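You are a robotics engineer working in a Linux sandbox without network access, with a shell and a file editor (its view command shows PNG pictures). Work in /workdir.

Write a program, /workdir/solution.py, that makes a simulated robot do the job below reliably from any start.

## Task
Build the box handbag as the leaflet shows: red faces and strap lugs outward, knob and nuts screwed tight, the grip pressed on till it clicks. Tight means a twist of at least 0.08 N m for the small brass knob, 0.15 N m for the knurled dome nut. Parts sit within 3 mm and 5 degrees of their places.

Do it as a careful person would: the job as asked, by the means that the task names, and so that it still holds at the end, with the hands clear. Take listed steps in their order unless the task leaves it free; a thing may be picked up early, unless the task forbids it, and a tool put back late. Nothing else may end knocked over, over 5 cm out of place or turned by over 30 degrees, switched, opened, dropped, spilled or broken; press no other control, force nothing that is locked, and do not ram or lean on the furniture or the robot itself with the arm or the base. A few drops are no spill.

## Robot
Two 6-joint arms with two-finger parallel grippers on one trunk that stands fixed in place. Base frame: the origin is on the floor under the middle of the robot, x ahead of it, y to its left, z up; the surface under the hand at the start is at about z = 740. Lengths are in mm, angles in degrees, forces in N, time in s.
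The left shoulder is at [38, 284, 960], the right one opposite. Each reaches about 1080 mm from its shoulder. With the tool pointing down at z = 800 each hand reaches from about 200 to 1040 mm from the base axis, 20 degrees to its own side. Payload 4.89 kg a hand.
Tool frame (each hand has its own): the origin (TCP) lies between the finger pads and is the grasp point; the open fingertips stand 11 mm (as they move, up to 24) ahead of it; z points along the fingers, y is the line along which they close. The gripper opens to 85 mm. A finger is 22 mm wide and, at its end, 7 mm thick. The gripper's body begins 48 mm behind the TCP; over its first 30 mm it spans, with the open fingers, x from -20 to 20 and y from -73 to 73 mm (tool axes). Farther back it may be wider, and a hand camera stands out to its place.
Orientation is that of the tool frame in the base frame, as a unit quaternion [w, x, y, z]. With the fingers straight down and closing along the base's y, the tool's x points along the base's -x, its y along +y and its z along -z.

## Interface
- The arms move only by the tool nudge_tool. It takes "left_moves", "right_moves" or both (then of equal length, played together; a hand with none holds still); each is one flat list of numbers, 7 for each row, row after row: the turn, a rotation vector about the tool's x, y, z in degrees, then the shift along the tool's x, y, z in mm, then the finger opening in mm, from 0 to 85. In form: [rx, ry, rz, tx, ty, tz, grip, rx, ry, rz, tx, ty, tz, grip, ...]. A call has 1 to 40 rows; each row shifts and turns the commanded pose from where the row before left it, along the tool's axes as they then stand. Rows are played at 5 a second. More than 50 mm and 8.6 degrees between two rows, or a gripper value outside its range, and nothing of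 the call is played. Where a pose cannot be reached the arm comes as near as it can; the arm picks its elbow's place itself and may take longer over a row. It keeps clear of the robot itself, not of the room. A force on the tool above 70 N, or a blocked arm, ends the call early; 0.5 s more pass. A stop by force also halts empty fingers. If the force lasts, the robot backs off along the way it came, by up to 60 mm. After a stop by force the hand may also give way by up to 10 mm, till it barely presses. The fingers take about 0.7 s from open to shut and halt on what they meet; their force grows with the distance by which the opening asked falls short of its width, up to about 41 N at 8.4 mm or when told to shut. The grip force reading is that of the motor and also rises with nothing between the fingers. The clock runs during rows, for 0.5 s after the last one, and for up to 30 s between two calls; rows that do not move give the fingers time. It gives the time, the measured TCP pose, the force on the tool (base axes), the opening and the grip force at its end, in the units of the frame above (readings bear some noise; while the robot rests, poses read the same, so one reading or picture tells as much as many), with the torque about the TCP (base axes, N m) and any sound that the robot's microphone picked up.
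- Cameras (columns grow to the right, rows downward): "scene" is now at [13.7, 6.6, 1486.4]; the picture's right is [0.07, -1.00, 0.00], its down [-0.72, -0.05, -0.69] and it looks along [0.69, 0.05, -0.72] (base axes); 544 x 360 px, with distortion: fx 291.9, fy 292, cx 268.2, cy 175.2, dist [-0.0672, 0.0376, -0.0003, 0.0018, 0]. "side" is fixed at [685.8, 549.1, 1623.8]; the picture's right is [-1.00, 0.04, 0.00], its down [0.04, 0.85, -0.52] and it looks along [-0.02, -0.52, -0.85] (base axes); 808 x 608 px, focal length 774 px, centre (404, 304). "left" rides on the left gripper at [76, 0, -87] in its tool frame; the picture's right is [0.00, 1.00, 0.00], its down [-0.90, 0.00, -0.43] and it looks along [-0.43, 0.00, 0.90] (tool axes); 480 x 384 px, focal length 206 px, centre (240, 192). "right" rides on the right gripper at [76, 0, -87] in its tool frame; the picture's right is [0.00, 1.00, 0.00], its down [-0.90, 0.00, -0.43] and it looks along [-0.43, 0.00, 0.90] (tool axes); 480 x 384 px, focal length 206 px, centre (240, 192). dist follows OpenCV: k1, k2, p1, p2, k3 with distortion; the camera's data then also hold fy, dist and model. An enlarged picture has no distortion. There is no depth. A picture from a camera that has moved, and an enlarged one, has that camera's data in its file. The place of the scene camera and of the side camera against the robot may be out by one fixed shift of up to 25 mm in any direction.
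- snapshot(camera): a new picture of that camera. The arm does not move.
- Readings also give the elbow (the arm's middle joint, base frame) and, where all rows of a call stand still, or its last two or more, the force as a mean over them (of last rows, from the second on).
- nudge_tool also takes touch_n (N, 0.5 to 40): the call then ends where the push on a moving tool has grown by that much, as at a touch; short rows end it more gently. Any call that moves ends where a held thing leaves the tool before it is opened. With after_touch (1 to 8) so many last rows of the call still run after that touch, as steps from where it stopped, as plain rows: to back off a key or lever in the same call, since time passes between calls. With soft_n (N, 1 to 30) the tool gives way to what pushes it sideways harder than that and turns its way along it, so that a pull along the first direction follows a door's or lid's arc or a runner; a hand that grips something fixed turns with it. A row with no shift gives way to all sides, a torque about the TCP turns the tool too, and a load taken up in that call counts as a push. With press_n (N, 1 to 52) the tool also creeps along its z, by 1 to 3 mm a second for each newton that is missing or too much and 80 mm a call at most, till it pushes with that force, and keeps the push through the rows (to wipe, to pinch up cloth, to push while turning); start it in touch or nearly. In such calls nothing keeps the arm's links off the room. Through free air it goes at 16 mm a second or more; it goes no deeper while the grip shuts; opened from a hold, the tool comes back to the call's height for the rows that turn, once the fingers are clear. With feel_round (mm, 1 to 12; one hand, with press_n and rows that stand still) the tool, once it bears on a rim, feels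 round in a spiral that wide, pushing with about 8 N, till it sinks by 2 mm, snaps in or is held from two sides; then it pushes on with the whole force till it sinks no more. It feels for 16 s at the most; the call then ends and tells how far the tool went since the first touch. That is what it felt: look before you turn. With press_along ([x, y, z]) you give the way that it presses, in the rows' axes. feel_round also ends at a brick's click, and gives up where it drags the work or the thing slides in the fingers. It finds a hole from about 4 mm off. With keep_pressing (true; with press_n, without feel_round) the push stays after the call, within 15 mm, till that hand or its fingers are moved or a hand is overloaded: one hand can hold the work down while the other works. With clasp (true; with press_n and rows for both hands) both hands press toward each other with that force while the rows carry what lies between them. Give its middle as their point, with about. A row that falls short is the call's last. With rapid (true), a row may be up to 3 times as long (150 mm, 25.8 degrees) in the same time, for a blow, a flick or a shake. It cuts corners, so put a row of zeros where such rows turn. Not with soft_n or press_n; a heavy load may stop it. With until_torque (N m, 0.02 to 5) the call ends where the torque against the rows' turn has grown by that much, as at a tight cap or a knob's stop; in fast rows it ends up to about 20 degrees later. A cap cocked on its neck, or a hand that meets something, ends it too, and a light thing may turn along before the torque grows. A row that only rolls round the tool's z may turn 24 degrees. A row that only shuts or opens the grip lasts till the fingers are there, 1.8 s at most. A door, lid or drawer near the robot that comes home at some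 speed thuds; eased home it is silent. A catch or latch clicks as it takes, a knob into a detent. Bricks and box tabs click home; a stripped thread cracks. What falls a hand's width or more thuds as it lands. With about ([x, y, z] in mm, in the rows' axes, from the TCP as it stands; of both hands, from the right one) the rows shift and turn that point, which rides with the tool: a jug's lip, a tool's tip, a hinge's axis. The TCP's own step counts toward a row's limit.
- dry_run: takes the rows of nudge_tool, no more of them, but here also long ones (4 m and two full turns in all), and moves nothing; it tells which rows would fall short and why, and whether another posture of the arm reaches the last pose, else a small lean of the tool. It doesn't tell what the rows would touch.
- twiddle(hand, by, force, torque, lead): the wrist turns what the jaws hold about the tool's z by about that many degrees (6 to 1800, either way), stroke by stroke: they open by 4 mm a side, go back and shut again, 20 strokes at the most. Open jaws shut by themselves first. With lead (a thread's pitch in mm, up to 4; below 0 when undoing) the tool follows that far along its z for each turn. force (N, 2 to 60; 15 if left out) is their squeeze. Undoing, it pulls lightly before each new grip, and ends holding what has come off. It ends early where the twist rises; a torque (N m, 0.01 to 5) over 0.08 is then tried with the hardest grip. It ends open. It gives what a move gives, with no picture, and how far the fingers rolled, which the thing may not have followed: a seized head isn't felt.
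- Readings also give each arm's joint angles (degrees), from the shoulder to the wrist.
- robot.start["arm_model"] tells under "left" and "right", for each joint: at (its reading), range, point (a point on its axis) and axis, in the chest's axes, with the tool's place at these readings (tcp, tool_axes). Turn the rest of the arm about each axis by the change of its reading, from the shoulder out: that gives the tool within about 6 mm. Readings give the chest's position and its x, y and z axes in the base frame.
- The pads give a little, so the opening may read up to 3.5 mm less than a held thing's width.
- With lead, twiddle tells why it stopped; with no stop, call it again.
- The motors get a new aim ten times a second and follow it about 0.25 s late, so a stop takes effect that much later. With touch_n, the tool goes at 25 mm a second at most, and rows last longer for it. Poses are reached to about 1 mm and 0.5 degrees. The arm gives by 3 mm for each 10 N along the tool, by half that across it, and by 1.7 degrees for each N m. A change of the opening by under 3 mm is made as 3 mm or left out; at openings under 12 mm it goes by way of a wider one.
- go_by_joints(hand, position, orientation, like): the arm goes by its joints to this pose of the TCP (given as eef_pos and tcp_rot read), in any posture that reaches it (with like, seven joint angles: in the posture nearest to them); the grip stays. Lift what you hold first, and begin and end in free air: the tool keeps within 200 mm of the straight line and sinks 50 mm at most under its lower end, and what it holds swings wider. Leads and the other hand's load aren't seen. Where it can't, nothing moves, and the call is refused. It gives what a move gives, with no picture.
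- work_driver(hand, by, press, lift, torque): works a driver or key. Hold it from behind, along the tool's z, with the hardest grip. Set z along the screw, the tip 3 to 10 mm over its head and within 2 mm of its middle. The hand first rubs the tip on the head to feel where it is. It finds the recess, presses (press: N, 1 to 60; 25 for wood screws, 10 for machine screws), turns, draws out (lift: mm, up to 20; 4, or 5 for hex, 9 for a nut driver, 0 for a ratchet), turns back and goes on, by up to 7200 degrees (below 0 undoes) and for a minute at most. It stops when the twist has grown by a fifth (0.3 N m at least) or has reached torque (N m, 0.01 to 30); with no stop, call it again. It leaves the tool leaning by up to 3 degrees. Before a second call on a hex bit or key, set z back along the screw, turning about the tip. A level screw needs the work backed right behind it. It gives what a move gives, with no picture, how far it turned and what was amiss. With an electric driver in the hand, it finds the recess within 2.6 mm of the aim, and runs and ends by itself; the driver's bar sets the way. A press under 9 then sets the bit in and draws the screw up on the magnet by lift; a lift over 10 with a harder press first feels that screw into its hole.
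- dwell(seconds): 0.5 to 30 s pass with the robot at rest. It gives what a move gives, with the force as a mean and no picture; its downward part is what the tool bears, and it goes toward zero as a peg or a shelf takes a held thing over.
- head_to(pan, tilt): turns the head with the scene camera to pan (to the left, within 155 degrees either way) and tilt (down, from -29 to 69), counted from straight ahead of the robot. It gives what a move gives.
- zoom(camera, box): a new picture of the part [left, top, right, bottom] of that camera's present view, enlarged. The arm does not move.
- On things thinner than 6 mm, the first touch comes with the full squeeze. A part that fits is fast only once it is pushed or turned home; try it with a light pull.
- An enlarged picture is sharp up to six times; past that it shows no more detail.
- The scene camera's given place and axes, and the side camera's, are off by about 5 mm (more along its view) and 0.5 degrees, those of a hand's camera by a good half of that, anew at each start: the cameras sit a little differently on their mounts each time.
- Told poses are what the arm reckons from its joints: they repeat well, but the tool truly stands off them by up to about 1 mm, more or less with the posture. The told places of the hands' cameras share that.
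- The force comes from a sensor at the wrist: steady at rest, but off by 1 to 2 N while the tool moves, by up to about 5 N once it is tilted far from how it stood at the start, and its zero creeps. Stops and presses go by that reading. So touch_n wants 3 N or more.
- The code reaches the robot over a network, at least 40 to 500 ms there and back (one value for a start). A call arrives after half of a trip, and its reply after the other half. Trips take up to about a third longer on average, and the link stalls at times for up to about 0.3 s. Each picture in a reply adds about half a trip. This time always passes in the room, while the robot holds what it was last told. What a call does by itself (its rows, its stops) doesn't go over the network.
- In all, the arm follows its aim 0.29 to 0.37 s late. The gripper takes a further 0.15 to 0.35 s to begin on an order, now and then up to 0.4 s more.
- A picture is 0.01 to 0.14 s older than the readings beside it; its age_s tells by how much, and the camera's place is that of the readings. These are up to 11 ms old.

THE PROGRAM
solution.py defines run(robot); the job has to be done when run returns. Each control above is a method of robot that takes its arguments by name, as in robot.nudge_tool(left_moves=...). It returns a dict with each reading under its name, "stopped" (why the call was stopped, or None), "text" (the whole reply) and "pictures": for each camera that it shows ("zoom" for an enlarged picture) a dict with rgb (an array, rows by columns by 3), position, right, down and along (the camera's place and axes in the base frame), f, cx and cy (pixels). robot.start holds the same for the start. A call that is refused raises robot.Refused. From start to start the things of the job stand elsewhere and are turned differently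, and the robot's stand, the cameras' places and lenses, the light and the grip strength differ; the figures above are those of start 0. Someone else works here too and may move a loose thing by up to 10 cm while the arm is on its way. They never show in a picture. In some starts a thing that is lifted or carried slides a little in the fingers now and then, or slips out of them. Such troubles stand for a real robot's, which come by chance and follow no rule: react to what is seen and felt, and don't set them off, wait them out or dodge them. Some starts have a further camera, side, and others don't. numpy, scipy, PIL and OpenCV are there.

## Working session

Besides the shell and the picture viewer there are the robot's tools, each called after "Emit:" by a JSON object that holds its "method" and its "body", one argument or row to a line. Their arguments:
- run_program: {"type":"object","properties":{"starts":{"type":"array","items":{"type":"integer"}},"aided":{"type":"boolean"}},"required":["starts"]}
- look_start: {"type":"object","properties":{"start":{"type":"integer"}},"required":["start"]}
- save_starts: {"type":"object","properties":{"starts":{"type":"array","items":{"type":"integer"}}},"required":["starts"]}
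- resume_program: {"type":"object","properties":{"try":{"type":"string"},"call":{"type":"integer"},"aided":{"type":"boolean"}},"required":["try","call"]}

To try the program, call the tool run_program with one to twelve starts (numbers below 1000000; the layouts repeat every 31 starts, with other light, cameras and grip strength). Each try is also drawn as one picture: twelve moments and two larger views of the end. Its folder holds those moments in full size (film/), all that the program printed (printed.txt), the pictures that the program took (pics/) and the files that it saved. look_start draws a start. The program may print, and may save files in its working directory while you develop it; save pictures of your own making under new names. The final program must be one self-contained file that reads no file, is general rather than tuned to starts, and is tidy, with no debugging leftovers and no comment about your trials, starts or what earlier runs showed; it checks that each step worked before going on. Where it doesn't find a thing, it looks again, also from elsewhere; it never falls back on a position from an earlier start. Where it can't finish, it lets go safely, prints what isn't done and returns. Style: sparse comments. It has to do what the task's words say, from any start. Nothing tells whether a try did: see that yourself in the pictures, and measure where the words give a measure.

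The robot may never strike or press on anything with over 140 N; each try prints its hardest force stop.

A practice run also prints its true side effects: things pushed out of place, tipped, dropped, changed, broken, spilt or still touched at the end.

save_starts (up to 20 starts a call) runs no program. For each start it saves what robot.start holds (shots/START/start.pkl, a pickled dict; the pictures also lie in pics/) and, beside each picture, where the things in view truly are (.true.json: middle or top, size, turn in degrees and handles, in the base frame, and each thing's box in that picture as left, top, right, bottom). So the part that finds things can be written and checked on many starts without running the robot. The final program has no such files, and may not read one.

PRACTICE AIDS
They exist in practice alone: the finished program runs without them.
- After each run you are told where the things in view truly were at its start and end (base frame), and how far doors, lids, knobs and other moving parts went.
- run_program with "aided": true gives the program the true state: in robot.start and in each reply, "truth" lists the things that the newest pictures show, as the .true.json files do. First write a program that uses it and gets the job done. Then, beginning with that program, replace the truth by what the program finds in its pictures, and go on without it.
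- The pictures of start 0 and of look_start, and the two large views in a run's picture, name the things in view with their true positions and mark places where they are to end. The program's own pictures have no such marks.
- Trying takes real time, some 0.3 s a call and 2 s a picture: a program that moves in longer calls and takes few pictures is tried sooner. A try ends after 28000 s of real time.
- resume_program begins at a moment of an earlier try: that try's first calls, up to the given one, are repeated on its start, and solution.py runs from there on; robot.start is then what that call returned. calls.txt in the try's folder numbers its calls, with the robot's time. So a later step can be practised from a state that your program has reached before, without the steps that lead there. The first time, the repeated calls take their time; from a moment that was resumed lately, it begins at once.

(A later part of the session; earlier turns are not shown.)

```bash
cd /workdir; cat dev/src/70_job.py
```

```text
# ---------------------------------------------------------------- the job

# Places (from the bag's middle, y toward the arm's side) and turns from which a hand looks over the table.
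STATIONS = [[(-130, 190, 300, 0), (-10, 280, 300, -75), (-100, 330, 300, 60)],
            [(70, 60, 290, 0), (-170, 40, 260, 150), (60, 330, 260, -30)],
            [(-30, 120, 280, -90), (-20, 380, 260, 120), (-150, 200, 240, -120)]]


def refit(trial, views, others, axes):
    return fit([trial], views, others, reaches=(2.5, 1.5, 0.8, 0.4, 0.3), spread=(3, 1, 3, 0.5, 5, 1), axes=axes)


def next_offset(offsets, clues):
    """The likeliest of these offsets for an opening. A clue tells whether it lies within a reach of one, and with what doubt."""
    chance = 1 / (1 + (offsets ** 2).sum(axis=1) / 0.9 ** 2) ** 2
    for offset, reach, within, doubt in clues:
        near = np.exp(-(np.linalg.norm(offsets - offset, axis=1) / (1.15 * reach)) ** 4)
        chance *= doubt + (1 - doubt) * (near if within else 1 - near)
    return offsets[chance.argmax()]


class Job(Bench):
    def __init__(self, robot):
        super().__init__([Arm(robot, 'left'), Arm(robot, 'right')])
        self.robot, self.head = robot, Head(robot)

    # ------------------------------------------------------------ getting about

    def carry(self, arm, goal):
        arm.go(*route(arm, goal, self.things(arm.load) + self.other(arm).bulk()), step=25 if arm.load else 40)

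    def park(self, arm):
        goal = pointing((380, arm.side * 410, 1100))
        if gap(arm.pose, goal)[0] > 20:
            self.carry(arm, goal)

    def park_both(self):
        for arm in self.arms:
            self.park(arm)

    def travel(self, arm, goal):
        self.park(self.other(arm))
        self.carry(arm, goal)

    # ------------------------------------------------------------ looking

    def find_bag(self):
        """Finds the board and the bag's base on it, and learns how the cameras sit on their mounts."""
        for turn in (None, (0, 48), (25, 48), (-25, 48)):
            self.park_both()
            if turn:
                self.head.turn(*turn)
            view = self.head.zoom([0, 0, *self.head.lens['size']], self.bulk())
            if not (guesses := find_board(view)):
                continue
            self.set_board(guesses[0])
            views = [view for arm in self.arms for view in self.overview(arm)]
            options = dict(search=40, reaches=(10, 6, 4, 3), spread=(30, 30, 0, 0, 0, 3))
            boards = [Body('board', pose) for pose in guesses]
            agree = [fit([board], views, **options) for board in boards]
            if max(agree) > 0.3:
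                self.set_board(boards[np.argmax(agree)].pose)
                self.set_board(rigid(sum(self.calibrate(arm, views) for arm in self.arms[::-1]) / 2))
                self.park_both()
                self.calibrate_head()
                return views
        raise Trouble('the board with the base was not found')

    def calibrate(self, arm, views):
        """Looks at a rod from many sides, to learn how the hand's camera sits on its mount and where the bag stands."""
        views, rod = [v for v in views if v.camera == arm.name], apply(self.base.pose, (arm.side * ROD_X, 0, 0))
        for yaw, lean in ((-90, (0, 0, 0)), (0, (0, -25, 0)), (0, (0, 12, 0)), (60, (25 * arm.side, 0, 0)),
                          (90, (0, 0, 0)), (150, (0, 0, 0))):
            pose = pointing(rod + 60 * Z, arm.side * yaw, lean) @ frame((-35, 0, -135))
            if room(arm, pose, 85, self.things()) > 12:
                self.travel(arm, pose)
                views += [arm.look(rod + box((-40, 40), (-40, 40), (0, ROD_TOP)), 5),
                          arm.look(apply(self.base.pose, box((-130, 130), (-60, 60), (0,))), 5)]
        marks = [Body(kind, self.base.pose) for kind in ('board', 'base', 'tips')]
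        options = dict(spread=(20, 20, 0, 0, 0, 3), cameras={arm.name: (4, 4, 4, 0.4, 0.4, 0.4)})
        fit(marks[:2], views, search=12, reaches=(2.5, 1.5, 1), **options)
        marks[2].pose = marks[0].pose
        fit(marks, views, search=3, reaches=(1, 0.6, 0.4, 0.3), pads=True, **options)
        arm.fix = views[0].fix
        return marks[0].pose

    def calibrate_head(self):
        views = [self.head.look(apply(self.base.pose, box(xs, (-120, 210), (0, ROD_TOP))), 5, self.bulk())
                 for xs in ((-380, -100), (-140, 140), (100, 380))]
        marks = [Body(kind, self.base.pose) for kind in ('board', 'base', 'tips')]
        options = dict(spread=(0,) * 6, cameras={'scene': (15, 15, 15, 0.5, 0.5, 0.5)})
        fit(marks[:2], views, search=30, reaches=(8, 5, 3, 2, 1.2), **options)
        fit(marks, views, reaches=(2, 1.2, 0.7, 0.5), **options)
        self.head.fix = views[0].fix

    def bulk(self):
        return [body for arm in self.arms for body in arm.bulk()]

    def overview(self, arm, stations=STATIONS[0]):
        """Pictures of the arm's side of the table."""
        views = []
        for x, y, z, yaw in stations:
            pose = pointing(self.base.pose[:3, 3] + (x, arm.side * y, z), arm.side * yaw)
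            if room(arm, pose, 85, self.things()) > 12:
                arm.asked = 85.0
                self.travel(arm, pose)
                views += arm.sweep()
        return views

    def head_views(self):
        """Pictures of the table from the head."""
        self.park_both()
        return [self.head.look(apply(self.base.pose, box((x, x + 330), (y, y + 240), (0, 60))), 10, self.bulk())
                for x in (-495, -165, 165) for y in (-230, 10)]

    def from_afar(self, points, margin, marks):
        """A picture from the head, with its camera's place trimmed to the marks in it."""
        view = self.head.look(points, margin, self.bulk())
        fit([b.at(b.pose) for b in marks], [view], self.loose, search=3, reaches=(1.5, 1, 0.6), spread=(0,) * 6,
            cameras={'scene': (2, 2, 0, 0, 0, 0)})
        return view

    def survey(self, views=()):
        """Checks where the loose parts lie and looks for the missing ones, from more sides as long as they are wanted."""
        views, self.loose = list(views), [part for part in self.loose if not part.lost]
        wanted = [self.next_seat.kind] if self.leaflet else self.missing()
        for k, stations in enumerate(STATIONS):
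            if k or not views:
                views += [view for arm in self.arms for view in self.overview(arm, stations)]
            if not k:
                views += self.head_views()
            finder = Finder(views, [b for b in (self.table, self.board, self.leaflet, *self.bag) if b])
            if not self.leaflet:
                self.leaflet = finder.leaflet(self.board.pose)
                finder.add(self.leaflet)
            self.take_stock(finder)
            if not set(wanted) & set(self.missing()):
                break
        for part in self.loose:
            part.pose = squared(part)

    def take_stock(self, finder):
        seen = [part.at(part.pose) for part in self.loose]
        scores = [finder.judge(part, [b for b in self.loose if b is not old]) for part, old in zip(seen, self.loose)]
        self.loose = [part if score > FOUND else old for part, old, score in zip(seen, self.loose, scores)
                      if score > FOUND or finder.hidden(old)]
        for part in self.loose:
            finder.add(part)
        if panels := [kind for kind in self.missing() if kind in PANELS]:
            for part in finder.racked(panels, self.board.pose):
                self.loose.append(part)
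                finder.add(part)
        seat, failed = self.next_seat, []
        while kinds := [kind for kind in self.missing() if failed.count(kind) < 2]:
            alike = {kind for group in (PANELS, SCREWED) if kinds[0] in group for kind in group if kind in kinds[1:]}
            hints = [raised(self.place_of(seat), h) for h in np.linspace(0, seat.entry, 4) if seat.kind == kinds[0]]
            if part := finder.find([kinds[0], *alike - {kinds[0]}], hints):
                self.loose.append(part)
                finder.add(part)
            else:
                failed.append(kinds[0])

    def inspect(self, arm, part, tool, opening):
        """Measures a part from two places, the last of them right behind the tool pose; True unless it lay otherwise."""
        views, arm.asked = [], float(opening)
        aside = [tool @ frame((x, y, -110)) for x, y in ((-80, 50), (-80, -50), (0, 80), (0, -80), (-80, 0))]
        aside = [T for T in aside if room(arm, T, opening, self.things()) > 12][:1]
        for pose in aside + [backed(tool, 65)]:
            self.travel(arm, pose)
            views.append(arm.look(part.corners, 12))
        if part.kind in PANELS:
            views.append(self.from_afar(part.corners, 40, [self.board]))
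        kinds = [kind for kind in SCREWED if kind != part.kind and any(s.kind == kind and not s.body for s in self.seats)]
        options = look_alikes(part, [part.kind] + kinds * (part.kind in SCREWED))[:1 if part.kind in PANELS + ('top',) else None]
        scores = [settle(option, views, self.things(part), 8) + 0.08 * (option is options[0]) for option in options]
        if max(scores) < 0.58:
            part.lost = True
            raise Trouble(f'the {part.kind} is not where it was')
        before, best = part.at(part.pose), options[np.argmax(scores)]
        part.pose = best.pose = squared(best)
        if best.kind != part.kind:
            self.mistaken(part, best)
        return best.kind == part.kind and np.linalg.norm(part.middle - before.middle) < 8 and gap(part.pose, before.pose)[1] < 10

    def mistaken(self, part, right):
        """Gives a part its right kind; if that makes one too many, the one least lately checked gets the other kind."""
        self.loose.remove(part)
        if right.kind not in self.missing():
            twin = next(b for b in self.loose if b.kind == right.kind)
            self.loose[self.loose.index(twin)] = look_alikes(twin, [part.kind])[0]
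        self.loose.append(right)

    def measure_hold(self, arm, afar=None):
        """Measures how the load sits in the fingers; with a view from afar, also whether it has slid."""
        part = arm.load
        close = arm.look(np.vstack([part.corners, part.corners - 8 * Z]), 5)
        part.pose = arm.pose @ arm.hold
        sideways = (1, 0, 0.5 * (part.kind in ('end', 'rim')), 0, 1 * (part.kind not in ROUND))
        options = dict(others=self.bag, reaches=(1.5, 1, 0.6, 0.4, 0.3), axes=arm.pose)
        if afar:
            agree = fit([part], [close, afar], spread=(2, *sideways), **options)
            unslid = part.at(part.pose)
            for slide, pitch in itertools.product((0, 3, 6, 9, 13), (0, -4, 4, -9, 9)) if part.shape.radius > 25 else ():
                trial = part.at(raised(arm.pose @ frame(turn=(0, pitch, 0)) @ arm.hold, -slide))
                score = refit(trial, [close, afar], self.bag, arm.pose)
                if score > agree + 0.04 and (unslid.corners - trial.corners)[:, 2].max() > 3:
                    agree, part.pose = score, trial.pose
        agree = fit([part], [close], spread=(0 if afar else 2, *sideways), **options)
        arm.hold = inv(arm.pose) @ part.pose
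        return agree

    # ------------------------------------------------------------ taking and putting down

    def close_on(self, arm, part, grasp):
        tool, opening = part.pose @ grasp.approach, arm.asked
        arm.go(backed(tool, 30))
        arrived = arm.move(tool, step=5, touch_n=5) or gap(arm.pose, tool)[0] < 3
        if arrived:
            arm.fingers(grasp.width - 10)
        if not arrived or abs(arm.opening - grasp.width + 0.7) > 2.5:
            arm.fingers(opening)
            arm.go(backed(arm.pose, 50), step=15)
            raise Trouble(f'the fingers missed the {part.kind}')
        arm.load, arm.grasp, hold = part, grasp, inv(arm.pose) @ part.pose
        hold = frame((0, -apply(inv(arm.pose), tool[:3, 3])[1], 0)) @ hold
        arm.hold = tipped(hold, hold[:3, :3] @ grasp.pose[:3, 1], Y, (0, 0, fingertip(grasp.width) - 5))

    def take(self, arm, part, grasp, opening, lift=30):
        self.failed.append((arm, part.pose @ grasp.approach))
        if not self.inspect(arm, part, part.pose @ grasp.approach, opening):
            raise Rethink
        self.close_on(arm, part, grasp)
        self.failed.pop()
        self.measure_hold(arm)
        arm.go(raised(arm.pose, lift), step=12)

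    def let_go(self, arm, gap=8):
        arm.load = None
        arm.fingers(arm.grasp.width + gap)

    def put_down(self, arm, pose):
        part, tool = arm.load, pose @ inv(arm.hold)
        self.carry(arm, raised(tool, 35))
        arm.move(raised(tool, -3), step=2.5, rest=0, touch_n=4)
        arm.move(raised(arm.pose, 0.6))
        self.let_go(arm, 9)
        part.pose = pose
        arm.go(backed(arm.pose, 60), step=15)

    def push(self, arm, tool, shift):
        arm.asked, self.failed = 0.0, []
        self.travel(arm, backed(tool, 65))
        arm.go(backed(tool, 30))
        if arm.move(tool, step=5, touch_n=5):
            arm.move(frame(shift) @ tool, step=4, touch_n=8)
        arm.go(backed(arm.pose, 65), step=15)

    def hand_over(self, giver, grasp, pose):
        taker, part = self.other(giver), giver.load
        self.carry(giver, pose @ inv(giver.hold))
        taker.asked = min(grasp.width + 16, 85.0)
        self.carry(taker, backed(part.pose @ grasp.pose, 65))
        views = [arm.look(part.corners, 12) for arm in self.arms]
        for view in views:
            view.hands = [arm.hand() for arm in self.arms]
        fit([part], views, search=6)
        self.close_on(taker, part, grasp)
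        self.let_go(giver, 12)
        giver.go(backed(giver.pose, 60), step=15)
        self.park(giver)
        self.measure_hold(taker)

    # ------------------------------------------------------------ setting in

    def place_of(self, seat):
        """Where a part has to go, as the parts that guide it now stand."""
        guides = [s for s in self.seats if s.kind == seat.guide]
        places = [s.body.pose @ inv(s.pose) @ seat.pose for s in guides] or [self.base.pose @ seat.pose]
        if len(places) == 1:
            return places[0]
        ends = [apply(s.body.pose @ inv(s.pose), (s.pose[0, 3] * 80 / ROD_X, *seat.pose[1:3, 3])) for s in guides]
        along = ends[0] - ends[1]
        return frame(np.mean(ends, axis=0), (0, 0, np.degrees(np.arctan2(along[1], along[0])))) @ frame(turn=turn_of(seat.pose))

    def shift_of(self, guides, views, turn=0, others=()):
        """How the bag has moved within the play of its jig, as these parts of it appear; not at all if they hardly show."""
        best, others = (0.4, np.eye(4)), [b for b in (*self.bag, *others) if b not in guides]
        for shift, search in [((0, 0), 3), ((0, 0), 0)] + [(shift, 0) for shift in circle(1.5, n=6)]:
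            marks = [b.at(frame((*shift, 0)) @ b.pose) for b in guides]
< truncated lines 292-388 >
...hold)[:2, 3], self.place_of(seat)[2, 3] + 3.5 + fingertip(width))
        self.let_go(arm)
        for _ in range(4400 // stroke):
            arm.roll_to(upright @ frame(turn=(0, 0, -55)))
            arm.read(self.robot.twiddle(hand=arm.name, by=stroke, force=15, torque=torque, lead=pitch))
            arm.aim, stops = arm.pose, (stops + 1) * ('torque asked' in arm.said)
            if stops == 2 or 'on nothing' in arm.said or arm.opening < width - 2:
                break
        seat.fast = stops == 2
        arm.roll_to(upright)

    def snap(self, arm, seat):
        """Presses the load on, ever harder, till it clicks; with the fingertips from above if the pads slide on it."""
        def press(forces):
            start = arm.pose[2, 3]
            for force in forces:
                if not seat.fast and start - arm.pose[2, 3] < 6:
                    arm.play([np.eye(4)] * 6, press_n=force)
                    seat.fast = 'snap' in arm.said or 'click' in arm.said

        arm.load = None
        press((15, 21, 26, 31, 36))
        if not seat.fast:
            self.let_go(arm)
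            arm.go(raised(arm.pose, 35), step=10)
            arm.fingers(0)
            arm.move(raised(arm.pose, -30), step=2, rest=0, touch_n=5)
            press((25, 35, 45, 52))
            arm.go(raised(arm.pose, 10), step=5)

    def fasten(self, arm, seat):
        """Screws or presses the load home if it needs that, lets it go and checks it."""
        part = arm.load
        try:
            if seat.kind in SCREWED:
                self.screw(arm, seat)
            elif seat.kind == 'grip':
                self.snap(arm, seat)
        finally:
            self.let_go(arm)
        part.pose = self.place_of(seat)
        arm.go(raised(arm.pose, 60), step=15)
        self.verify(arm, seat, part)

    def mount(self, arm, seat, pose):
        seat.pose = pose
        self.set_in(arm, seat)
        self.fasten(arm, seat)

    def verify(self, arm, seat, part):
        """Looks whether a part sits, and where the bag now stands: the base has play in its jig, each part on its rods."""
        top = max(body.corners[:, 2].max() for body in self.bag + [part])
        centre = self.base.pose[:3, 3] * (1, 1, 0) + (0, 0, top + 60)
        poses = [pointing(centre, yaw) @ frame((x, 0, 0)) for x in (-40, 0, 30) for yaw in (0, 180)]
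        self.travel(arm, next((T for T in poses if room(arm, T, arm.opening, self.things()) > 12), arm.pose))
        views = [arm.look(apply(self.base.pose, box((x - 30, x + 30), (-30, 30), (80, ROD_TOP))), 5) for x in (-ROD_X, ROD_X)]
        views.append(arm.look(part.corners, 8))
        guides = [b for b in self.bag + [part] if b.kind in ('handle', 'nut')]
        guides = guides if len(guides) > 2 else [self.base, Body('tips', self.base.pose)]
        motion = self.shift_of(guides, views, 1, [part])
        for body in self.bag + [part]:
            body.pose = rigid(motion @ body.pose)
        afar = self.from_afar(np.vstack([part.corners, self.base.corners]), 10, self.bag)
        if not self.seated(seat, part, views + [afar]):
            raise Trouble(f'the {part.kind} does not sit in its place')
        for body in [part] + [s.body for s in self.seats if s.kind == 'end' and s.body and not self.seats[5].body]:
            fit([body], views, self.things(), reaches=(1.2, 0.7, 0.4, 0.3), spread=(1, 1, 0, 0, 0, 2))
        for lug in [s for s in self.seats if s.kind == 'lug' and s.body and abs(self.swing(s, views)[0]) > 2.2]:
            self.straighten(lug)

    def swing(self, seat, views):
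        """By how much a lug has swung round on its rod, and by how much the rod appears shifted."""
        place = self.place_of(seat)
        trials = [seat.body.at(place @ frame(turn=(0, 0, yaw))) for yaw in (0, -10, 10, -22, 22, -36, 36)]
        scores = [fit([b], views, self.things(seat.body), reaches=(2.5, 1.5, 0.8, 0.5, 0.3), spread=(0.5, 0.5, 0, 0, 2, 8), axes=b.pose)
                  - 0.05 * (b is not trials[0]) for b in trials]
        pose = trials[np.argmax(scores)].pose
        return turn_of(inv(place) @ pose)[2], np.clip(pose[:3, 3] - place[:3, 3], -1.5, 1.5)

    def straighten(self, seat):
        """Turns a lug back into line by pinching its outer end."""
        tool = self.place_of(seat) @ Grasp(-Y, 22, np.array((24, 0, 2)), -Z, 5, 0).pose
        arm = max(self.arms, key=lambda arm: (reaches(arm, tool, self.things()), arm.side * seat.pose[0, 3]))
        nut = next(s for s in self.seats if s.kind == 'nut' and s.pose[0, 3] == seat.pose[0, 3])
        for _ in range(5):
            arm.asked = 56.0
            self.travel(arm, backed(tool, 65))
            turn, shift = self.swing(seat, [arm.look(seat.body.corners, 12)])
            if abs(turn) < (3.6 if nut.body else 1.8):
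                return
            if not nut.body:
                arm.go(backed(frame(shift) @ tool, 40))
                if arm.move(frame(shift) @ tool, step=5, touch_n=5):
                    arm.fingers(12)
                    arm.fingers(34)
                arm.go(backed(arm.pose, 65), step=15)
            elif nut.tries < 8:
                self.slacken(nut)
        raise Trouble('a lug stands askew')

    def slacken(self, seat):
        """Loosens a nut, which is then again to be fastened."""
        part, seat.body, seat.fast = seat.body, None, False
        self.loose.append(part)
        arm, grasp, opening = self.way_on(part, seat)
        self.take(arm, part, grasp, opening, 0)
        try:
            self.back_off(arm)
        finally:
            self.let_go(arm)
        arm.go(raised(arm.pose, 60), step=15)

    def seated(self, seat, part, views):
        """Counts a part as built in if the views show it in its seat, or if it was felt to be fast and they leave that open."""
        trials = [part.at(raised(self.place_of(seat), h)) for h in (0, 4, 8)]
        scores = [fit([b], views, self.things(part), reaches=(2, 1.2, 0.7, 0.5), spread=(2, 2, 2, 2, 2, 2)) for b in trials]
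        best, felt = trials[np.argmax(scores + np.array([0.08, 0, 0]))], part.kind in FASTENED
        if seat.fast and (self.sits(best, seat, 2.8 + felt, 6 + 6 * felt) if max(scores) > 0.4 + 0.2 * felt else felt):
            self.count_in(part, seat)
        return bool(seat.body)

    def sits(self, part, seat, height, turn):
        """Whether a part stands over its seat, no higher and no more turned than that."""
        offset = inv(self.place_of(seat) @ inv(seat.pose)) @ part.pose
        middle = apply(offset, part.shape.middle) - apply(seat.pose, part.shape.middle)
        turned = angle(offset[:3, 2], Z) if part.kind in ROUND else min(gap(offset, pose)[1] for pose in seat.poses)
        aside = 6.5 if part.kind in FASTENED else 3.5
        return np.hypot(*middle[:2]) < aside and -4 < middle[2] < height and turned < turn + 7 * (part.kind == 'lug')

    def count_in(self, part, seat):
        self.loose.remove(part)
        seat.body, part.pose, self.failed = part, self.place_of(seat), []

    # ------------------------------------------------------------ what to do next

    def onward(self, arm, grasp, part, seat):
        """The step that sets a held part in, or puts it down ready for that."""
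        if (pose := self.seat_for(arm, grasp, part, seat)) is not None:
            return partial(self.mount, arm, seat, pose)
        if grasp.toward[2] < -0.7 and part.kind not in PANELS:
            pose = self.place_for(arm, grasp, part, Z, lambda: self.way_in(part, seat, self.things(part)))
            return None if pose is None else partial(self.put_down, arm, pose)
        return None

    def passes(self, arm, grasp, part, seat):
        """Steps by which the other arm takes a held part over and goes on with it."""
        holding = [gripper(backed(grasp.pose, d), min(grasp.width + 12, 85)) for d in (0, 40)]
        choice = [g for g in grasps_of(part.kind) if (g.upright or g.toward[2] < -0.7 and part.kind not in PANELS)
                  and 60 < angle(g.toward, grasp.toward) < 136]
        for taken in sorted(choice, key=lambda g: g.cost + 10 * (not g.upright) + abs(angle(g.toward, grasp.toward) - 90) / 10):
            if (clearance([gripper(backed(taken.pose, d), min(taken.width + 16, 85)) for d in (0, 40)], holding) > 9
                    and (pose := self.meeting(arm, grasp, taken, part)) is not None
                    and (step := self.onward(self.other(arm), taken, part, seat))):
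                return [partial(self.hand_over, arm, taken, pose), step]
        return None

    def plan(self, part, seat, things, detours=2):
        """Steps that bring a part into its seat, or at least nearer to lying ready for that."""
        def ways(wanted, count):
            for arm, grasp, opening in itertools.islice(self.takes(part, wanted, things), count):
                yield arm, grasp, partial(self.take, arm, part, grasp, opening)

        if way := self.way_in(part, seat, things):
            arm, grasp, opening, pose = way
            return [partial(self.take, arm, part, grasp, opening), partial(self.mount, arm, seat, pose)]
        for arm, grasp, take in ways(lambda g: g.toward[2] < -0.7 and part.kind not in PANELS, 40):
            if step := self.onward(arm, grasp, part, seat):
                return [take, step]
        for arm, grasp, take in ways(lambda g: part.shape.radius > 70, 16):
            if steps := self.passes(arm, grasp, part, seat):
                return [take, *steps]
        for depth, wanted in itertools.product(range(detours), (lambda g: abs(g.toward[2]) < 0.72, lambda g: g.toward[2] > 0.72)):
            for arm, grasp, take in ways(wanted, 2 * detours):
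                ahead = partial(self.plan, part, seat, self.things(part), depth)
                if (pose := self.place_for(arm, grasp, part, grasp.upside(part.kind), ahead, 3 - depth)) is not None:
                    return [take, partial(self.put_down, arm, pose)]
        return None

    def clear_way(self, part, seat):
        """Steps that move a neighbour aside which keeps the hands from a part."""
        near = [b for b in self.loose if b is not part and b.kind not in PANELS and clearance([part], [b], 90) < 90]
        for body in sorted(near, key=lambda b: clearance([part], [b], 90)):
            if self.plan(part, seat, self.things(part, body)) and not self.burdens(body):
                for arm, grasp, opening in itertools.islice(self.takes(body, None, self.things(body)), 20):
                    if (pose := self.place_for(arm, grasp, body, grasp.upside(body.kind))) is not None:
                        return [partial(self.take, arm, body, grasp, opening), partial(self.put_down, arm, pose)]
        return None

    def rescue(self, part):
        """Steps that bring a part out into the open by whatever grasp there is, or else by pushing."""
        sides = (resting_side(part.kind, part.pose[2, :3]), part.pose[2, :3])
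        for arm, grasp, opening in itertools.islice(self.takes(part, None, self.things(part), odd_grasps(part.kind)), 30):
            for up in (sides[0], grasp.upside(part.kind), sides[1]):
                if (pose := self.place_for(arm, grasp, part, up)) is not None:
                    return [partial(self.take, arm, part, grasp, opening), partial(self.put_down, arm, pose)]
        return self.shove(part)

    def shove(self, part):
        return next(([partial(self.push, *way), self.survey] for way in self.pushes(part)), None)

    def eludes(self, part):
        """Whether several tries to take a part have failed."""
        return sum(np.linalg.norm(tool[:3, 3] - part.middle) < part.shape.radius + 20 for _, tool in self.failed) > 2

    def burdens(self, part):
        """Loose parts that lie on this one."""
        lifted = [part.at(raised(part.pose, h)) for h in (5, 10, 20)]
        return [b for b in self.loose if b is not part and clearance(lifted, [b]) < min(-1.5, clearance([part], [b]) - 0.5)]

    def refasten(self, part, seat):
        """Steps for a part that has caught on its seat: lifting it would lift the bag."""
        arm, grasp, opening = self.way_on(part, seat)
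        back = [partial(self.back_off, arm)] * (seat.kind in SCREWED)
        return [partial(self.take, arm, part, grasp, opening, 0), *back, partial(self.fasten, arm, seat)]

    def advance(self, seat):
        """Does the next thing toward filling a seat."""
        parts = sorted((p for p in self.loose if p.kind == seat.kind), key=lambda p: gap(p.pose, self.place_of(seat))[0])
        if not parts:
            raise Trouble(f'the {seat.kind} was not found')
        if seat.fast and self.sits(parts[0], seat, *((3, 12) if seat.kind in FASTENED else (2, 5))):
            return self.count_in(parts[0], seat)
        plans = itertools.chain((self.shove(p) for p in parts if self.eludes(p)),
                                (self.plan(p, seat, self.things(p)) for p in parts if not self.burdens(p)),
                                (self.clear_way(p, seat) for p in parts),
                                (self.rescue(b) for p in parts for b in [*self.burdens(p), p]))
        if seat.kind in FASTENED and self.sits(parts[0], seat, seat.entry + 2, 20):
            plans = [self.refasten(parts[0], seat)]
        steps = next(filter(None, plans), None)
        if not steps:
            raise Trouble(f'found no way to take the {seat.kind}')
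        for step in steps:
            step()

    def free_hands(self):
        """Puts down what the hands hold."""
        for arm in filter(lambda arm: arm.load, self.arms):
            part = arm.load
            pose = self.place_for(arm, arm.grasp, part, arm.grasp.upside(part.kind))
            try:
                if pose is not None:
                    self.put_down(arm, pose)
            except Trouble as trouble:
                print(trouble)
            if arm.load:
                arm.move(raised(arm.pose, TABLE_Z - part.corners[:, 2].min()), step=4, touch_n=5)
                self.let_go(arm)
                arm.move(backed(arm.pose, 60), step=15)

    def build(self):
        self.survey(self.find_bag())
        lost = False
        while seat := self.next_seat:
            seat.tries += 1
            if seat.tries > 15:
                raise Trouble(f'gave up on the {seat.kind}')
            try:
                if lost:
                    self.free_hands()
                    self.survey()
                lost = False
                self.advance(seat)
            except Rethink:
                pass
            except (Trouble, self.robot.Refused) as trouble:
                print(trouble)
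                lost = True


def run(robot):
    job = Job(robot)
    for task in (job.build, job.free_hands, job.park_both):
        try:
            task()
        except (Trouble, robot.Refused) as trouble:
            print(trouble)
    undone = [seat.kind for seat in job.seats if not seat.body]
    print('Not done: ' + ', '.join(undone) if undone else 'The handbag is built.')
```

```bash
cd /workdir; cat dev/src/10_geometry.py dev/src/20_shapes.py
```

```text
"""Builds the box handbag: finds each part by fitting its shape to pictures, then sets it in by sight and touch."""
import copy
import itertools
from functools import lru_cache, partial, reduce

import cv2
import numpy as np
from scipy.spatial import ConvexHull
from scipy.spatial.transform import Rotation

X, Y, Z = np.eye(3)


# ---------------------------------------------------------------- geometry

def unit(v):
    return v / np.linalg.norm(v, axis=-1, keepdims=True)


def frame(at=(0, 0, 0), turn=(0, 0, 0)):
    """Rigid transform from a place and a rotation vector in degrees."""
    T = np.eye(4)
    T[:3, :3] = Rotation.from_rotvec(np.array(turn, float), degrees=True).as_matrix()
    T[:3, 3] = at
    return T


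def inv(T):
    U = np.eye(4)
    U[:3, :3] = T[:3, :3].T
    U[:3, 3] = -T[:3, :3].T @ T[:3, 3]
    return U


def apply(T, points):
    return np.asarray(points, float) @ T[:3, :3].T + T[:3, 3]


def raised(T, height):
    return frame((0, 0, height)) @ T


def turn_of(T):
    return Rotation.from_matrix(T[:3, :3]).as_rotvec(degrees=True)


def rigid(T):
    """The same pose without rounding errors in its axes."""
    return frame(T[:3, 3], turn_of(T))


def gap(A, B):
    """Distance and angle between two poses."""
    return np.linalg.norm(A[:3, 3] - B[:3, 3]), np.linalg.norm(turn_of(inv(A) @ B))


def tipped(T, start, end, about):
    """Pose T turned about a point so that the direction `start` comes to lie along `end`."""
    axis = np.cross(start, end) if angle(start, end) < 179.9 else np.cross(start, np.eye(3)[np.abs(start).argmin()])
    return frame(about, axis / (np.linalg.norm(axis) + 1e-12) * angle(start, end)) @ frame(-np.asarray(about)) @ T


def angle(a, b):
    return np.degrees(np.arccos(np.clip(unit(a) @ unit(b), -1, 1)))


def outline(length, width, radius=0.0, x=0.0, y=0.0):
    """Rectangle with rounded corners."""
    arc = np.linspace(0, np.pi / 2, 5 if radius else 1)
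    corners = [(1, 1), (-1, 1), (-1, -1), (1, -1)]
    return np.array([(x + a * (length / 2 - radius) + radius * np.cos(t + k * np.pi / 2),
                      y + b * (width / 2 - radius) + radius * np.sin(t + k * np.pi / 2))
                     for k, (a, b) in enumerate(corners) for t in arc])


def circle(radius, x=0.0, y=0.0, n=24):
    t = np.arange(n) * 2 * np.pi / n
    return np.c_[x + radius * np.cos(t), y + radius * np.sin(t)]


def stack(*layers):
    """Points of outlines, each given with its height."""
    return np.vstack([np.c_[shape, np.full(len(shape), z)] for shape, z in layers])


def prism(shape, z0, z1):
    return stack((shape, z0), (shape, z1))


def slab(length, width, z0, z1, radius):
    """Plate with all edges rounded."""
    insets = radius * np.array([(0, 1), (0.3, 0.3), (0.9, 0)])
    return stack(*[(outline(length - 2 * a, width - 2 * a, radius - a), z) for a, b in insets for z in (z0 + b, z1 - b)])


def box(xs, ys, zs):
    return np.array(list(itertools.product(xs, ys, zs)), float)


def lathe(profile, x=0.0, y=0.0):
    return stack(*[(circle(r, x, y), z) for r, z in profile])


def tube(a, b, radius):
    a, b = np.array(a, float), np.array(b, float)
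    ring = circle(radius, n=16) @ np.array([Y, np.cross(unit(b - a), Y)])
    return np.vstack([a + ring, b + ring])


class Solid:
    """Convex piece of one colour. Its edges count as outline, and where sharp also as creases."""

    def __init__(self, points, colour, creases=True, seen=True):
        hull = ConvexHull(points)
        self.points, self.colour = points[hull.vertices], colour
        _, first, face = np.unique(hull.equations.round(4) + 0.0, axis=0, return_index=True, return_inverse=True)
        self.planes = hull.equations[first]
        self.triangles, self.normals = points[hull.simplices], hull.equations[:, :3]
        self.edges, self.seen = [], seen
        for i, neighbours in enumerate(hull.neighbors):
            for k, j in enumerate(neighbours):
                if i < j and face[i] != face[j]:
                    a, b = points[np.delete(hull.simplices[i], k)]
                    m, n = self.normals[i], self.normals[j]
                    self.edges.append((a, b, m, n, creases and m @ n < 0.75))

    def depth(self, points):
        """Roughly the distance of points from the solid; below zero inside it."""
        return (points @ self.planes[:, :3].T + self.planes[:, 3]).max(axis=1)

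    def hit(self, eye, points, grow=0.0):
        """At what share of the way from the eye to each point a ray enters the solid; infinite if it passes by."""
        start = self.planes[:, :3] @ eye + self.planes[:, 3] - grow
        slope = (points - eye) @ self.planes[:, :3].T
        t = -start / np.where(np.abs(slope) < 1e-9, 1e-9, slope)
        enter = np.where(slope < 0, t, 0).max(axis=-1, initial=0)
        leave = np.where(slope >= 0, t, np.inf).min(axis=-1)
        return np.where((enter < leave) & (start > 0).any(), enter, np.inf)


class Shape:
    """Solids and marks (closed lines on a face: holes, windows), sampled along their edges and over their faces."""

    def __init__(self, solids, marks=(), holes=(), step=1.5, weight=1.0):
        self.solids = solids
        self.corners = np.vstack([s.points for s in solids])
        low, high = self.corners.min(axis=0), self.corners.max(axis=0)
        self.middle, self.size = (low + high) / 2, high - low
        self.radius = np.linalg.norm(self.corners - self.middle, axis=1).max()
        self.bounds = np.array([[s.points.min(axis=0) for s in solids], [s.points.max(axis=0) for s in solids]])
        edges = [edge + (i,) for i, s in enumerate(solids) if s.seen for edge in s.edges]
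        for line, normal in marks:
            edges += [(a, b, normal, normal, True, -1) for a, b in zip(line, np.roll(line, 1, axis=0))]
        rows = [np.zeros((0, 15))]
        for a, b, m, n, sharp, owner in edges:
            length = np.linalg.norm(b - a)
            count = max(1, round(length / step))
            t = (np.arange(count)[:, None] + 0.5) / count
            rest = np.r_[(b - a) / length, m, n, sharp, length / count, owner]
            rows.append(np.c_[a + t * (b - a), np.tile(rest, (count, 1))])
        rows = np.vstack(rows)
        rows = rows[self._exposed(rows[:, :3], np.where(rows[:, 14] < 0, np.nan, rows[:, 14]))]
        self.edge, self.tangent, self.left, self.right = np.split(rows[:, :12], 4, axis=1)
        self.sharp, self.length = rows[:, 12] > 0, rows[:, 13] * weight
        self._sample_faces(holes)
        wires = np.vstack([np.linspace(a, b, 2 + int(np.linalg.norm(b - a) / 3)) for s in solids for a, b, *_ in s.edges])
        self.wires = wires[np.unique((wires / 2).round(), axis=0, return_index=True)[1]]

    def _exposed(self, points, owner):
        free = np.ones(len(points), bool)
        for i, solid in enumerate(self.solids):
            free &= (owner == i) | np.isnan(owner) | (solid.depth(points) > 0.1)
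        return free

    def _sample_faces(self, holes, count=900):
        random = np.random.default_rng(0)
        triangles = np.vstack([s.triangles for s in self.solids])
        owner = np.concatenate([[i] * len(s.triangles) for i, s in enumerate(self.solids)])
        area = np.linalg.norm(np.cross(triangles[:, 1] - triangles[:, 0], triangles[:, 2] - triangles[:, 0]), axis=1)
        pick = random.choice(len(area), count, p=area / area.sum())
        points = np.einsum('nk,nkd->nd', random.dirichlet([1, 1, 1], count), triangles[pick])
        normals = np.vstack([s.normals for s in self.solids])[pick]
        keep = self._exposed(points + 0.12 * normals, owner[pick])
        for hole in holes:
            keep &= Solid(hole, None, seen=False).depth(points) > 0.5
        self.face, self.normal = points[keep], normals[keep]
        self.colour = np.array([self.solids[i].colour for i in owner[pick][keep]])


class Body:
    """A shape at a pose."""

    def __init__(self, kind, pose, shape=None):
        self.kind, self.pose, self.lost = kind, pose, False
        self.shape = shape or shape_of(kind)

    @property
    def middle(self):
        return apply(self.pose, self.shape.middle)

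    def hides(self, eye, points, grow):
        back = inv(self.pose)
        eye, points = apply(back, eye), apply(back, points)
        hidden, ray = np.zeros(len(points), bool), points - eye
        low, high = self.shape.bounds - eye + np.array([-1, 1])[:, None, None] * max(grow, 0)
        a, b = low[..., None] / (ray.T + 1e-9), high[..., None] / (ray.T + 1e-9)
        near = np.maximum(np.minimum(a, b).max(axis=1), 0) < np.minimum(np.maximum(a, b).min(axis=1), 1)
        for k in np.flatnonzero(near.any(axis=1)):
            hidden[near[k]] |= self.shape.solids[k].hit(eye, points[near[k]], grow) < 1
        return hidden

    @property
    def corners(self):
        return apply(self.pose, self.shape.corners)

    def at(self, pose):
        return Body(self.kind, pose, self.shape)

    def distance(self, points, enough=30.0):
        """Roughly the least distance from any of the points to the body, if it is under `enough`."""
        points = apply(inv(self.pose), points)
        points = points[(np.abs(points - self.shape.middle) - self.shape.size / 2).max(axis=1) < enough]
        return min(s.depth(points).min(initial=enough) for s in self.shape.solids) if len(points) else enough


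def clearance(bodies, others, enough=30.0):
    """Roughly the least gap between two sets of bodies, if it is under `enough`; below zero where they overlap."""
    for a in bodies:
        wires = apply(a.pose, a.shape.wires)
        for b in others:
            if np.linalg.norm(a.middle - b.middle) < a.shape.radius + b.shape.radius + enough:
                enough = b.distance(wires, enough)
                if b.shape.radius < 200:
                    enough = a.distance(apply(b.pose, b.shape.wires), enough)
            if enough < -2:
                return enough
    return enough


# ---------------------------------------------------------------- the kit
# Parts have their origin on their underside and x along the bag, as they sit in it.

MAT, PINE, WALNUT, RED, BRASS, BLACK, WHITE, CREAM = range(8)
TABLE_Z, BOARD_THICKNESS = 740.0, 9.0
ROD_X, ROD_TOP = 88.0, 133.0
RACK_X, RACK_YS = 250.0, (25.0, -25.0, -75.0)
ROUND, SCREWED, PANELS = ('collar', 'knob', 'nut'), ('knob', 'nut'), ('divider', 'badge', 'pocket')
REVERSIBLE, FASTENED = ('divider', 'rim', 'top', 'handle', 'grip'), ('knob', 'nut', 'grip')
INVERTIBLE = ('divider', 'rim', 'lug', 'collar')


def bore(radius, z0, z1, x=0.0):
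    return [(stack((circle(radius, x, n=16), z1)), Z), (stack((circle(radius, x, n=16), z0)), -Z)]


def seam(length, width, face):
    """Both edges of a rectangle of stitches, in the xy plane of the frame `face`."""
    return [(apply(face, stack((outline(length + d, width + d), 0))), face[:3, 2]) for d in (-1.1, 1.1)]


def block(length, width, height, x, y):
    side, top = outline(length, width, 0, x, y), outline(length - 1, width - 1, 0, x, y)
    return Solid(stack((side, 0), (side, height - 1), (top, height - 0.2)), PINE, creases=False)


def fittings_shape():
    """The jig, the rack and the rests on the board."""
    solids = []
    for s in (-1, 1):
        solids += [block(140, 13, 12, 0, 37 * s), block(13, 40, 12, 106 * s, 0), block(8, 64, 8, -250 + 80 * s, -70),
                   block(8, 20, 8, 70 * s, 120), block(8, 20, 8, 90 * s, 120)]
        solids += [block(19, 9.5, 17, RACK_X + 52 * s, y + d) for y in RACK_YS for d in (-7.3, 7.3)]
    return Shape(solids, step=4)


def board_shape():
    """The origin lies under the middle of the bag."""
    plate = Solid(prism(outline(760, 330, y=45), -BOARD_THICKNESS, 0), MAT, creases=False)
    label = Solid(box((-362, -280), (180, 199), (-1, 0.1)), WHITE, seen=False)
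    return Shape([plate, label] + shape_of('fittings').solids, [(stack((outline(752, 322, y=45), 0)), Z)], step=4)


def base_shape():
    step = stack((outline(155.2, 56), 16), (outline(155.2, 56), 20), (outline(152.4, 53.2), 21.4))
    return Shape([Solid(slab(196, 58, 4, 16.4, 2), WALNUT, seen=False), Solid(step, WALNUT, seen=False)]
                 + [Solid(lathe([(2.95, 16), (2.95, ROD_TOP - 2)], x), BRASS, creases=False) for x in (-ROD_X, ROD_X)], step=2)


def tips_shape():
    """The ends of the two rods: the sharpest marks of where the bag stands."""
    cone = [(3, ROD_TOP - 3), (3, ROD_TOP - 1.7), (2, ROD_TOP)]
    return Shape([Solid(lathe(cone, x), BRASS, creases=False) for x in (-ROD_X, ROD_X)],
                 [(stack((circle(2, x), ROD_TOP)), Z) for x in (-ROD_X, ROD_X)], step=0.5, weight=12)


def end_shape():
    solids = [Solid(prism(outline(15.3, 58, 2, 2.15), 0, 82), WALNUT), Solid(box((9.8, 10.2), (-22, 22), (6.4, 75.6)), RED)]
    for width, y in ((5.5, -26.25), (16, -10.5), (16, 10.5), (5.5, 26.25)):
        rib, tip = outline(4.5, width, 0, -7.75, y), outline(2.9, width - 1.6, 0, -7.75, y)
        solids.append(Solid(stack((rib, 0), (rib, 80), (tip, 82)), WALNUT))
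    return Shape(solids, bore(3.5, 0, 82) + seam(62, 38, frame((10.2, 0, 41), (0, 90, 0))))


def divider_shape():
    return Shape([Solid(box((-82, 82), (-2, 2), (0, 68)), CREAM)], step=2)


def panel_shape(patch, colour):
    """Its red face, with the seam and the badge or pocket, looks along y."""
    def upright(shape, y, z):
        return np.c_[shape[:, 0], np.full(len(shape), y), shape[:, 1] + z]

    shape, z = patch
    return Shape([Solid(box((-82, 82), (-2, 2), (0, 76)), RED),
                  Solid(box((-81.5, 81.5), (-2.05, -2), (0.5, 75.5)), CREAM, seen=False),
                  Solid(np.vstack([upright(shape, y, z) for y in (2, 2.4)]), colour, seen=False)],
                 [(upright(shape, 2.45, z), Y)] + seam(144, 64, frame((0, 2, 38), (-90, 0, 0))), step=2)


def badge_shape():
    return panel_shape((circle(1) * (16.5, 11.5), 51), BRASS)


def pocket_shape():
    return panel_shape((outline(72, 40), 33), RED)


def rim_shape():
    window = outline(132.5, 34)
    marks = [(stack((window, 8)), Z), (stack((window, 0)), -Z)] + bore(3.5, 0, 8, -ROD_X) + bore(3.5, 0, 8, ROD_X)
    return Shape([Solid(prism(outline(196, 58, 3), 0, 8), WALNUT)], marks, [prism(window, -1, 9)], step=2)


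def top_shape():
    return Shape([Solid(slab(144, 46, 5, 11, 1.5), RED, creases=False),
                  Solid(prism(outline(131, 32.5), 0, 5), CREAM, seen=False),
                  Solid(lathe([(2.5, 11), (2.5, 16.6), (1.65, 18)]), BRASS, creases=False)],
                 [(stack((circle(1.65), 18)), Z)] + seam(137, 38.2, frame((0, 0, 11))), step=1)


def lug_shape():
    slot = outline(9.2, 14, 0, 20.5)
    return Shape([Solid(prism(outline(38.7, 22, 4, 10.65), 0, 4), WHITE)],
                 [(stack((slot, 4)), Z), (stack((slot, 0)), -Z)] + bore(3.5, 0, 4),
                 [prism(slot, -1, 5), prism(circle(3.5), -1, 5)], step=1)


def handle_shape():
    path = [(48.3, 4)] + [(32.3 + 16 * np.cos(t), 40.3 + 16 * np.sin(t)) for t in np.linspace(0, np.pi / 2, 4)]
    solids, marks = [Solid(tube((-32.3, 0, 56.3), (32.3, 0, 56.3), 3.9), BRASS, creases=False)], []
    for s in (-1, 1):
        solids += [Solid(tube((s * a[0], 0, a[1]), (s * b[0], 0, b[1]), 3.9), BRASS, creases=False)
                   for a, b in zip(path, path[1:])]
        solids.append(Solid(prism(outline(55.4, 20, 5, s * 70.3), 0, 4), BRASS))
        marks += bore(3.7, 0, 4, s * ROD_X)
    return Shape(solids, marks)


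def grip_shape():
    back = stack((outline(56, 18, 2), 11.3), (outline(56, 18, 2), 14), (outline(55, 17, 1.5), 15.4), (outline(52, 14, 0.5), 16))
    lips = [stack((outline(56, 2.5, y=y), 0), (outline(56, 4.75, y=y), 0.8), (outline(56, 4.75, y=y), 11.3))
            for y in (-6.6, 6.6)]
    return Shape([Solid(p, BLACK, creases=False) for p in [back] + lips], [(stack((outline(51, 1), 16)), Z)], step=1)


def nut_shape():
    dome = [(0.8 + 9.75 * np.cos(t), 11 + 8 * np.sin(t)) for t in np.linspace(0, np.pi / 2, 6)]
    return Shape([Solid(lathe([(10.55, 0)] + dome), BRASS, creases=False)], bore(3.5, 0, 19)[1:], step=1)


def knob_shape():
    return Shape([Solid(lathe([(9, 0), (9, 12), (6.1, 16)]), BRASS)], bore(2.5, 0, 16)[1:], step=1)


def collar_shape():
    profile = [(8.25, 0), (9.05, 0.8), (9.05, 9.2), (8.25, 10)]
    return Shape([Solid(lathe(profile), BLACK, creases=False)], bore(4.6, 0, 10), step=1)


def table_shape():
    """The table, in the board's frame."""
    return Shape([Solid(box((-660, 660), (-500, 250), (-60, -BOARD_THICKNESS)), PINE, seen=False)], step=20)


def walls_shape():
    """The walls beside and behind the table, in the board's frame."""
    pieces = [box((680, 800), (-600, 700), (-60, 800)), box((-700, 800), (-640, -520), (-60, 800))]
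    return Shape([Solid(p, WHITE, seen=False) for p in pieces])


def leaflet_shape():
    """The leaflet's card, leaning back along x from its lower edge."""
    return Shape([Solid(apply(frame(turn=(0, 30, 0)), box((0, 2), (-212, 212), (0, 305))), WHITE),
                  Solid(box((3, 200), (-212, 212), (0, 2)), WHITE, seen=False)], step=8)


def link_shape():
    ball = [(62 * np.cos(t), 62 * np.sin(t)) for t in np.radians((-70, -25, 25, 70))]
    return Shape([Solid(stack(*[(circle(r, n=8), z) for r, z in ball]), WHITE, seen=False)])


@lru_cache(None)
def shape_of(kind):
    return globals()[kind + '_shape']()


def fingertip(opening):
    """How far the pads grip ahead of the TCP."""
    return np.sqrt(60 ** 2 - (opening / 2 - 5) ** 2) - 36.8


@lru_cache(None)
def gripper_shape(opening):
    half, tip = opening / 2, fingertip(opening)
    pieces = [box((-20, 20), (-38, 38), (-80, -48)), prism(circle(39, n=12), -230, -72),
              box((35, 99), (-18, 18), (-125, -80)), box((-62, -35), (-16, 16), (-125, -80))]
    for s in (-1, 1):
        pieces += [np.vstack([box((-11, 11), (s * half, s * (half + 7.5)), (tip,)),
                              box((-11, 11), (s * half, s * (half + 14)), (tip - 38,))]),
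                   np.vstack([box((-14, 14), (s * (half + 1), s * (half + 18)), (tip - 36,)),
                              box((-20, 20), (s * (half + 1), s * (half + 32)), (tip - 46,)),
                              box((-20, 20), (s * 8, s * min(half + 54, 74)), (-80, -92))])]
    return Shape([Solid(p, BLACK, seen=False) for p in pieces])


def pads_shape():
    """The ends of the wide open fingers, as the hand's camera sees them."""
    side = outline(22.7, 50, 6.3, 0, -14)
    side[:, 1] = np.maximum(side[:, 1], -26.6)
    return Shape([Solid(np.vstack([np.insert(side, 1, s * y, axis=1) for y in (42.96, 49.09)]), BLACK, creases=False)
                  for s in (-1, 1)], step=1, weight=10)


def gripper(pose, opening):
    return Body('gripper', pose, gripper_shape(int(round(opening))))
```

```bash
cd /workdir; cat dev/det.py; cat dev/build.py; cat dev/ed.py; cat dev/brief.sh
```

```text
exec(open('/workdir/dev/off.py').read())
import time,resource,cProfile,pstats
class R: pass
def stock(run,k=0,prof=False):
    F=[f for f in fits(run) if f['who']=='stock'][k]
    r=R(); r.start=pickle.load(open(rundir(run)+'/start.pkl','rb'))
    job=Job(r); known=[unb(b) for b in F['others']]
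    job.set_board([b for b in known if b.kind=='board'][0].pose)
    job.loose=[unb(b) for b in F['before']]
    built=[b for b in known if b.kind not in('table','board','base','leaflet')]
    for s,b in zip(job.seats,built): s.body=b
    views=[loadv(rundir(run),v) for v in F['views']]
    t=time.time()
    def go(): job.take_stock(Finder(views,known))
    if prof:
        p=cProfile.Profile();p.runcall(go);pstats.Stats(p).sort_stats('tottime').print_stats(14)
    else: go()
    for b in job.loose: b.pose=squared(b)
    ref=[unb(b) for b in F['after']]
    odd=[b for b in job.loose if min([np.linalg.norm(b.middle-c.middle) for c in ref if c.kind==b.kind]+[99])>3 or b.pose[2,2]<.95]
    print(run,f'{time.time()-t:.0f}s',resource.getrusage(0).ru_maxrss//1024,'MB missing',job.missing(),' '.join(f'{b.kind}{b.middle.round().astype(int).tolist()}t{angle(b.pose[:3,2],Z):.0f}' for b in odd),flush=True)
if __name__=='__main__':
    for a in sys.argv[1:]:
        if a!='p': stock(*[int(x) if i else x for i,x in enumerate(a.split(':'))],prof='p' in sys.argv)
import sys,glob
src=''.join(open(f).read() for f in sorted(glob.glob('/workdir/dev/src/*.py')))
extra=''.join(open('/workdir/dev/'+f).read() for f in sys.argv[1:])
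open('/workdir/solution.py','w').write(src.rstrip()+'\n'+('\n\n'+extra if extra else ''))
def sub(name, old, new, count=1):
    f = '/workdir/dev/' + name
    s = open(f).read()
    assert s.count(old) >= 1, ('MISSING', name, old[:70])
    assert count != 1 or s.count(old) == 1, ('MANY', name, old[:70])
    open(f, 'w').write(s.replace(old, new))
def between(name, start, end, new):
    f = '/workdir/dev/' + name
    s = open(f).read()
    i = s.index(start); j = s.index(end, i) if end else len(s)
    open(f, 'w').write(s[:i] + new + s[j:])
G, S, V, F, A, P, J = ['src/' + n + '.py' for n in ('10_geometry', '20_shapes', '30_vision', '40_finding', '50_arm', '60_planning', '70_job')]
#!/bin/bash
# brief.sh RUN [width]: short log, runs of 'lower' joined
python3 - "$@" <<'P'
import sys,glob,re
f=glob.glob(f'/workdir/runs/{sys.argv[1]}/log.txt')[0]; W=int(sys.argv[2]) if len(sys.argv)>2 else 400
out=[]
for l in open(f):
    m=re.match(r'\[(\d+) (\d+)[^\]]*\] (\S+) ?(.*)',l.rstrip())
    if not m:
        if 'Error' in l or 'File' in l: out.append(l.rstrip())
        continue
    n,t,tag,rest=m.groups(); rest=re.sub(r' +',' ',rest)
    if tag=='STEP': out.append(f'[{n} {t}] {rest}:')
    elif tag=='DO': out[-1]+=' '+' '.join(rest.split()[:2]).replace(' left','L').replace(' right','R')
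    elif tag=='lower': out[-1]+=f' v{float(rest):.1f}'
    elif tag=='measure_hold': out[-1]+=' h'+rest.split()[0]+'('+','.join(f'{float(x):.1f}' for x in re.findall(r'-?\d+\.\d*',rest.split('[')[1])[:5:1]).replace('-0.0','0').replace('0.0','0')+')'
    elif tag in('inspect','seated'): out[-1]+=f' {tag[0]}:{rest.split()[0][0]}'+('' if rest.startswith('True') else rest.split('TRUTH')[1].replace('.0','').replace(' ',''))
    elif tag=='twist': out[-1]+=f' t{float(rest):.1f}'
    elif tag=='swing': out[-1]+=' y'+rest.split()[0]
    elif tag in('straighten','rescue','slacken','shove','mistaken'): out[-1]+=' '+tag.upper()
    elif tag=='SAY': out.append(f'[{n} {t}] !! {rest}')
    elif tag=='STOCK': out.append(f'[{n} {t}] STOCK {rest}')
for o in out: print(o[:W])
P
```

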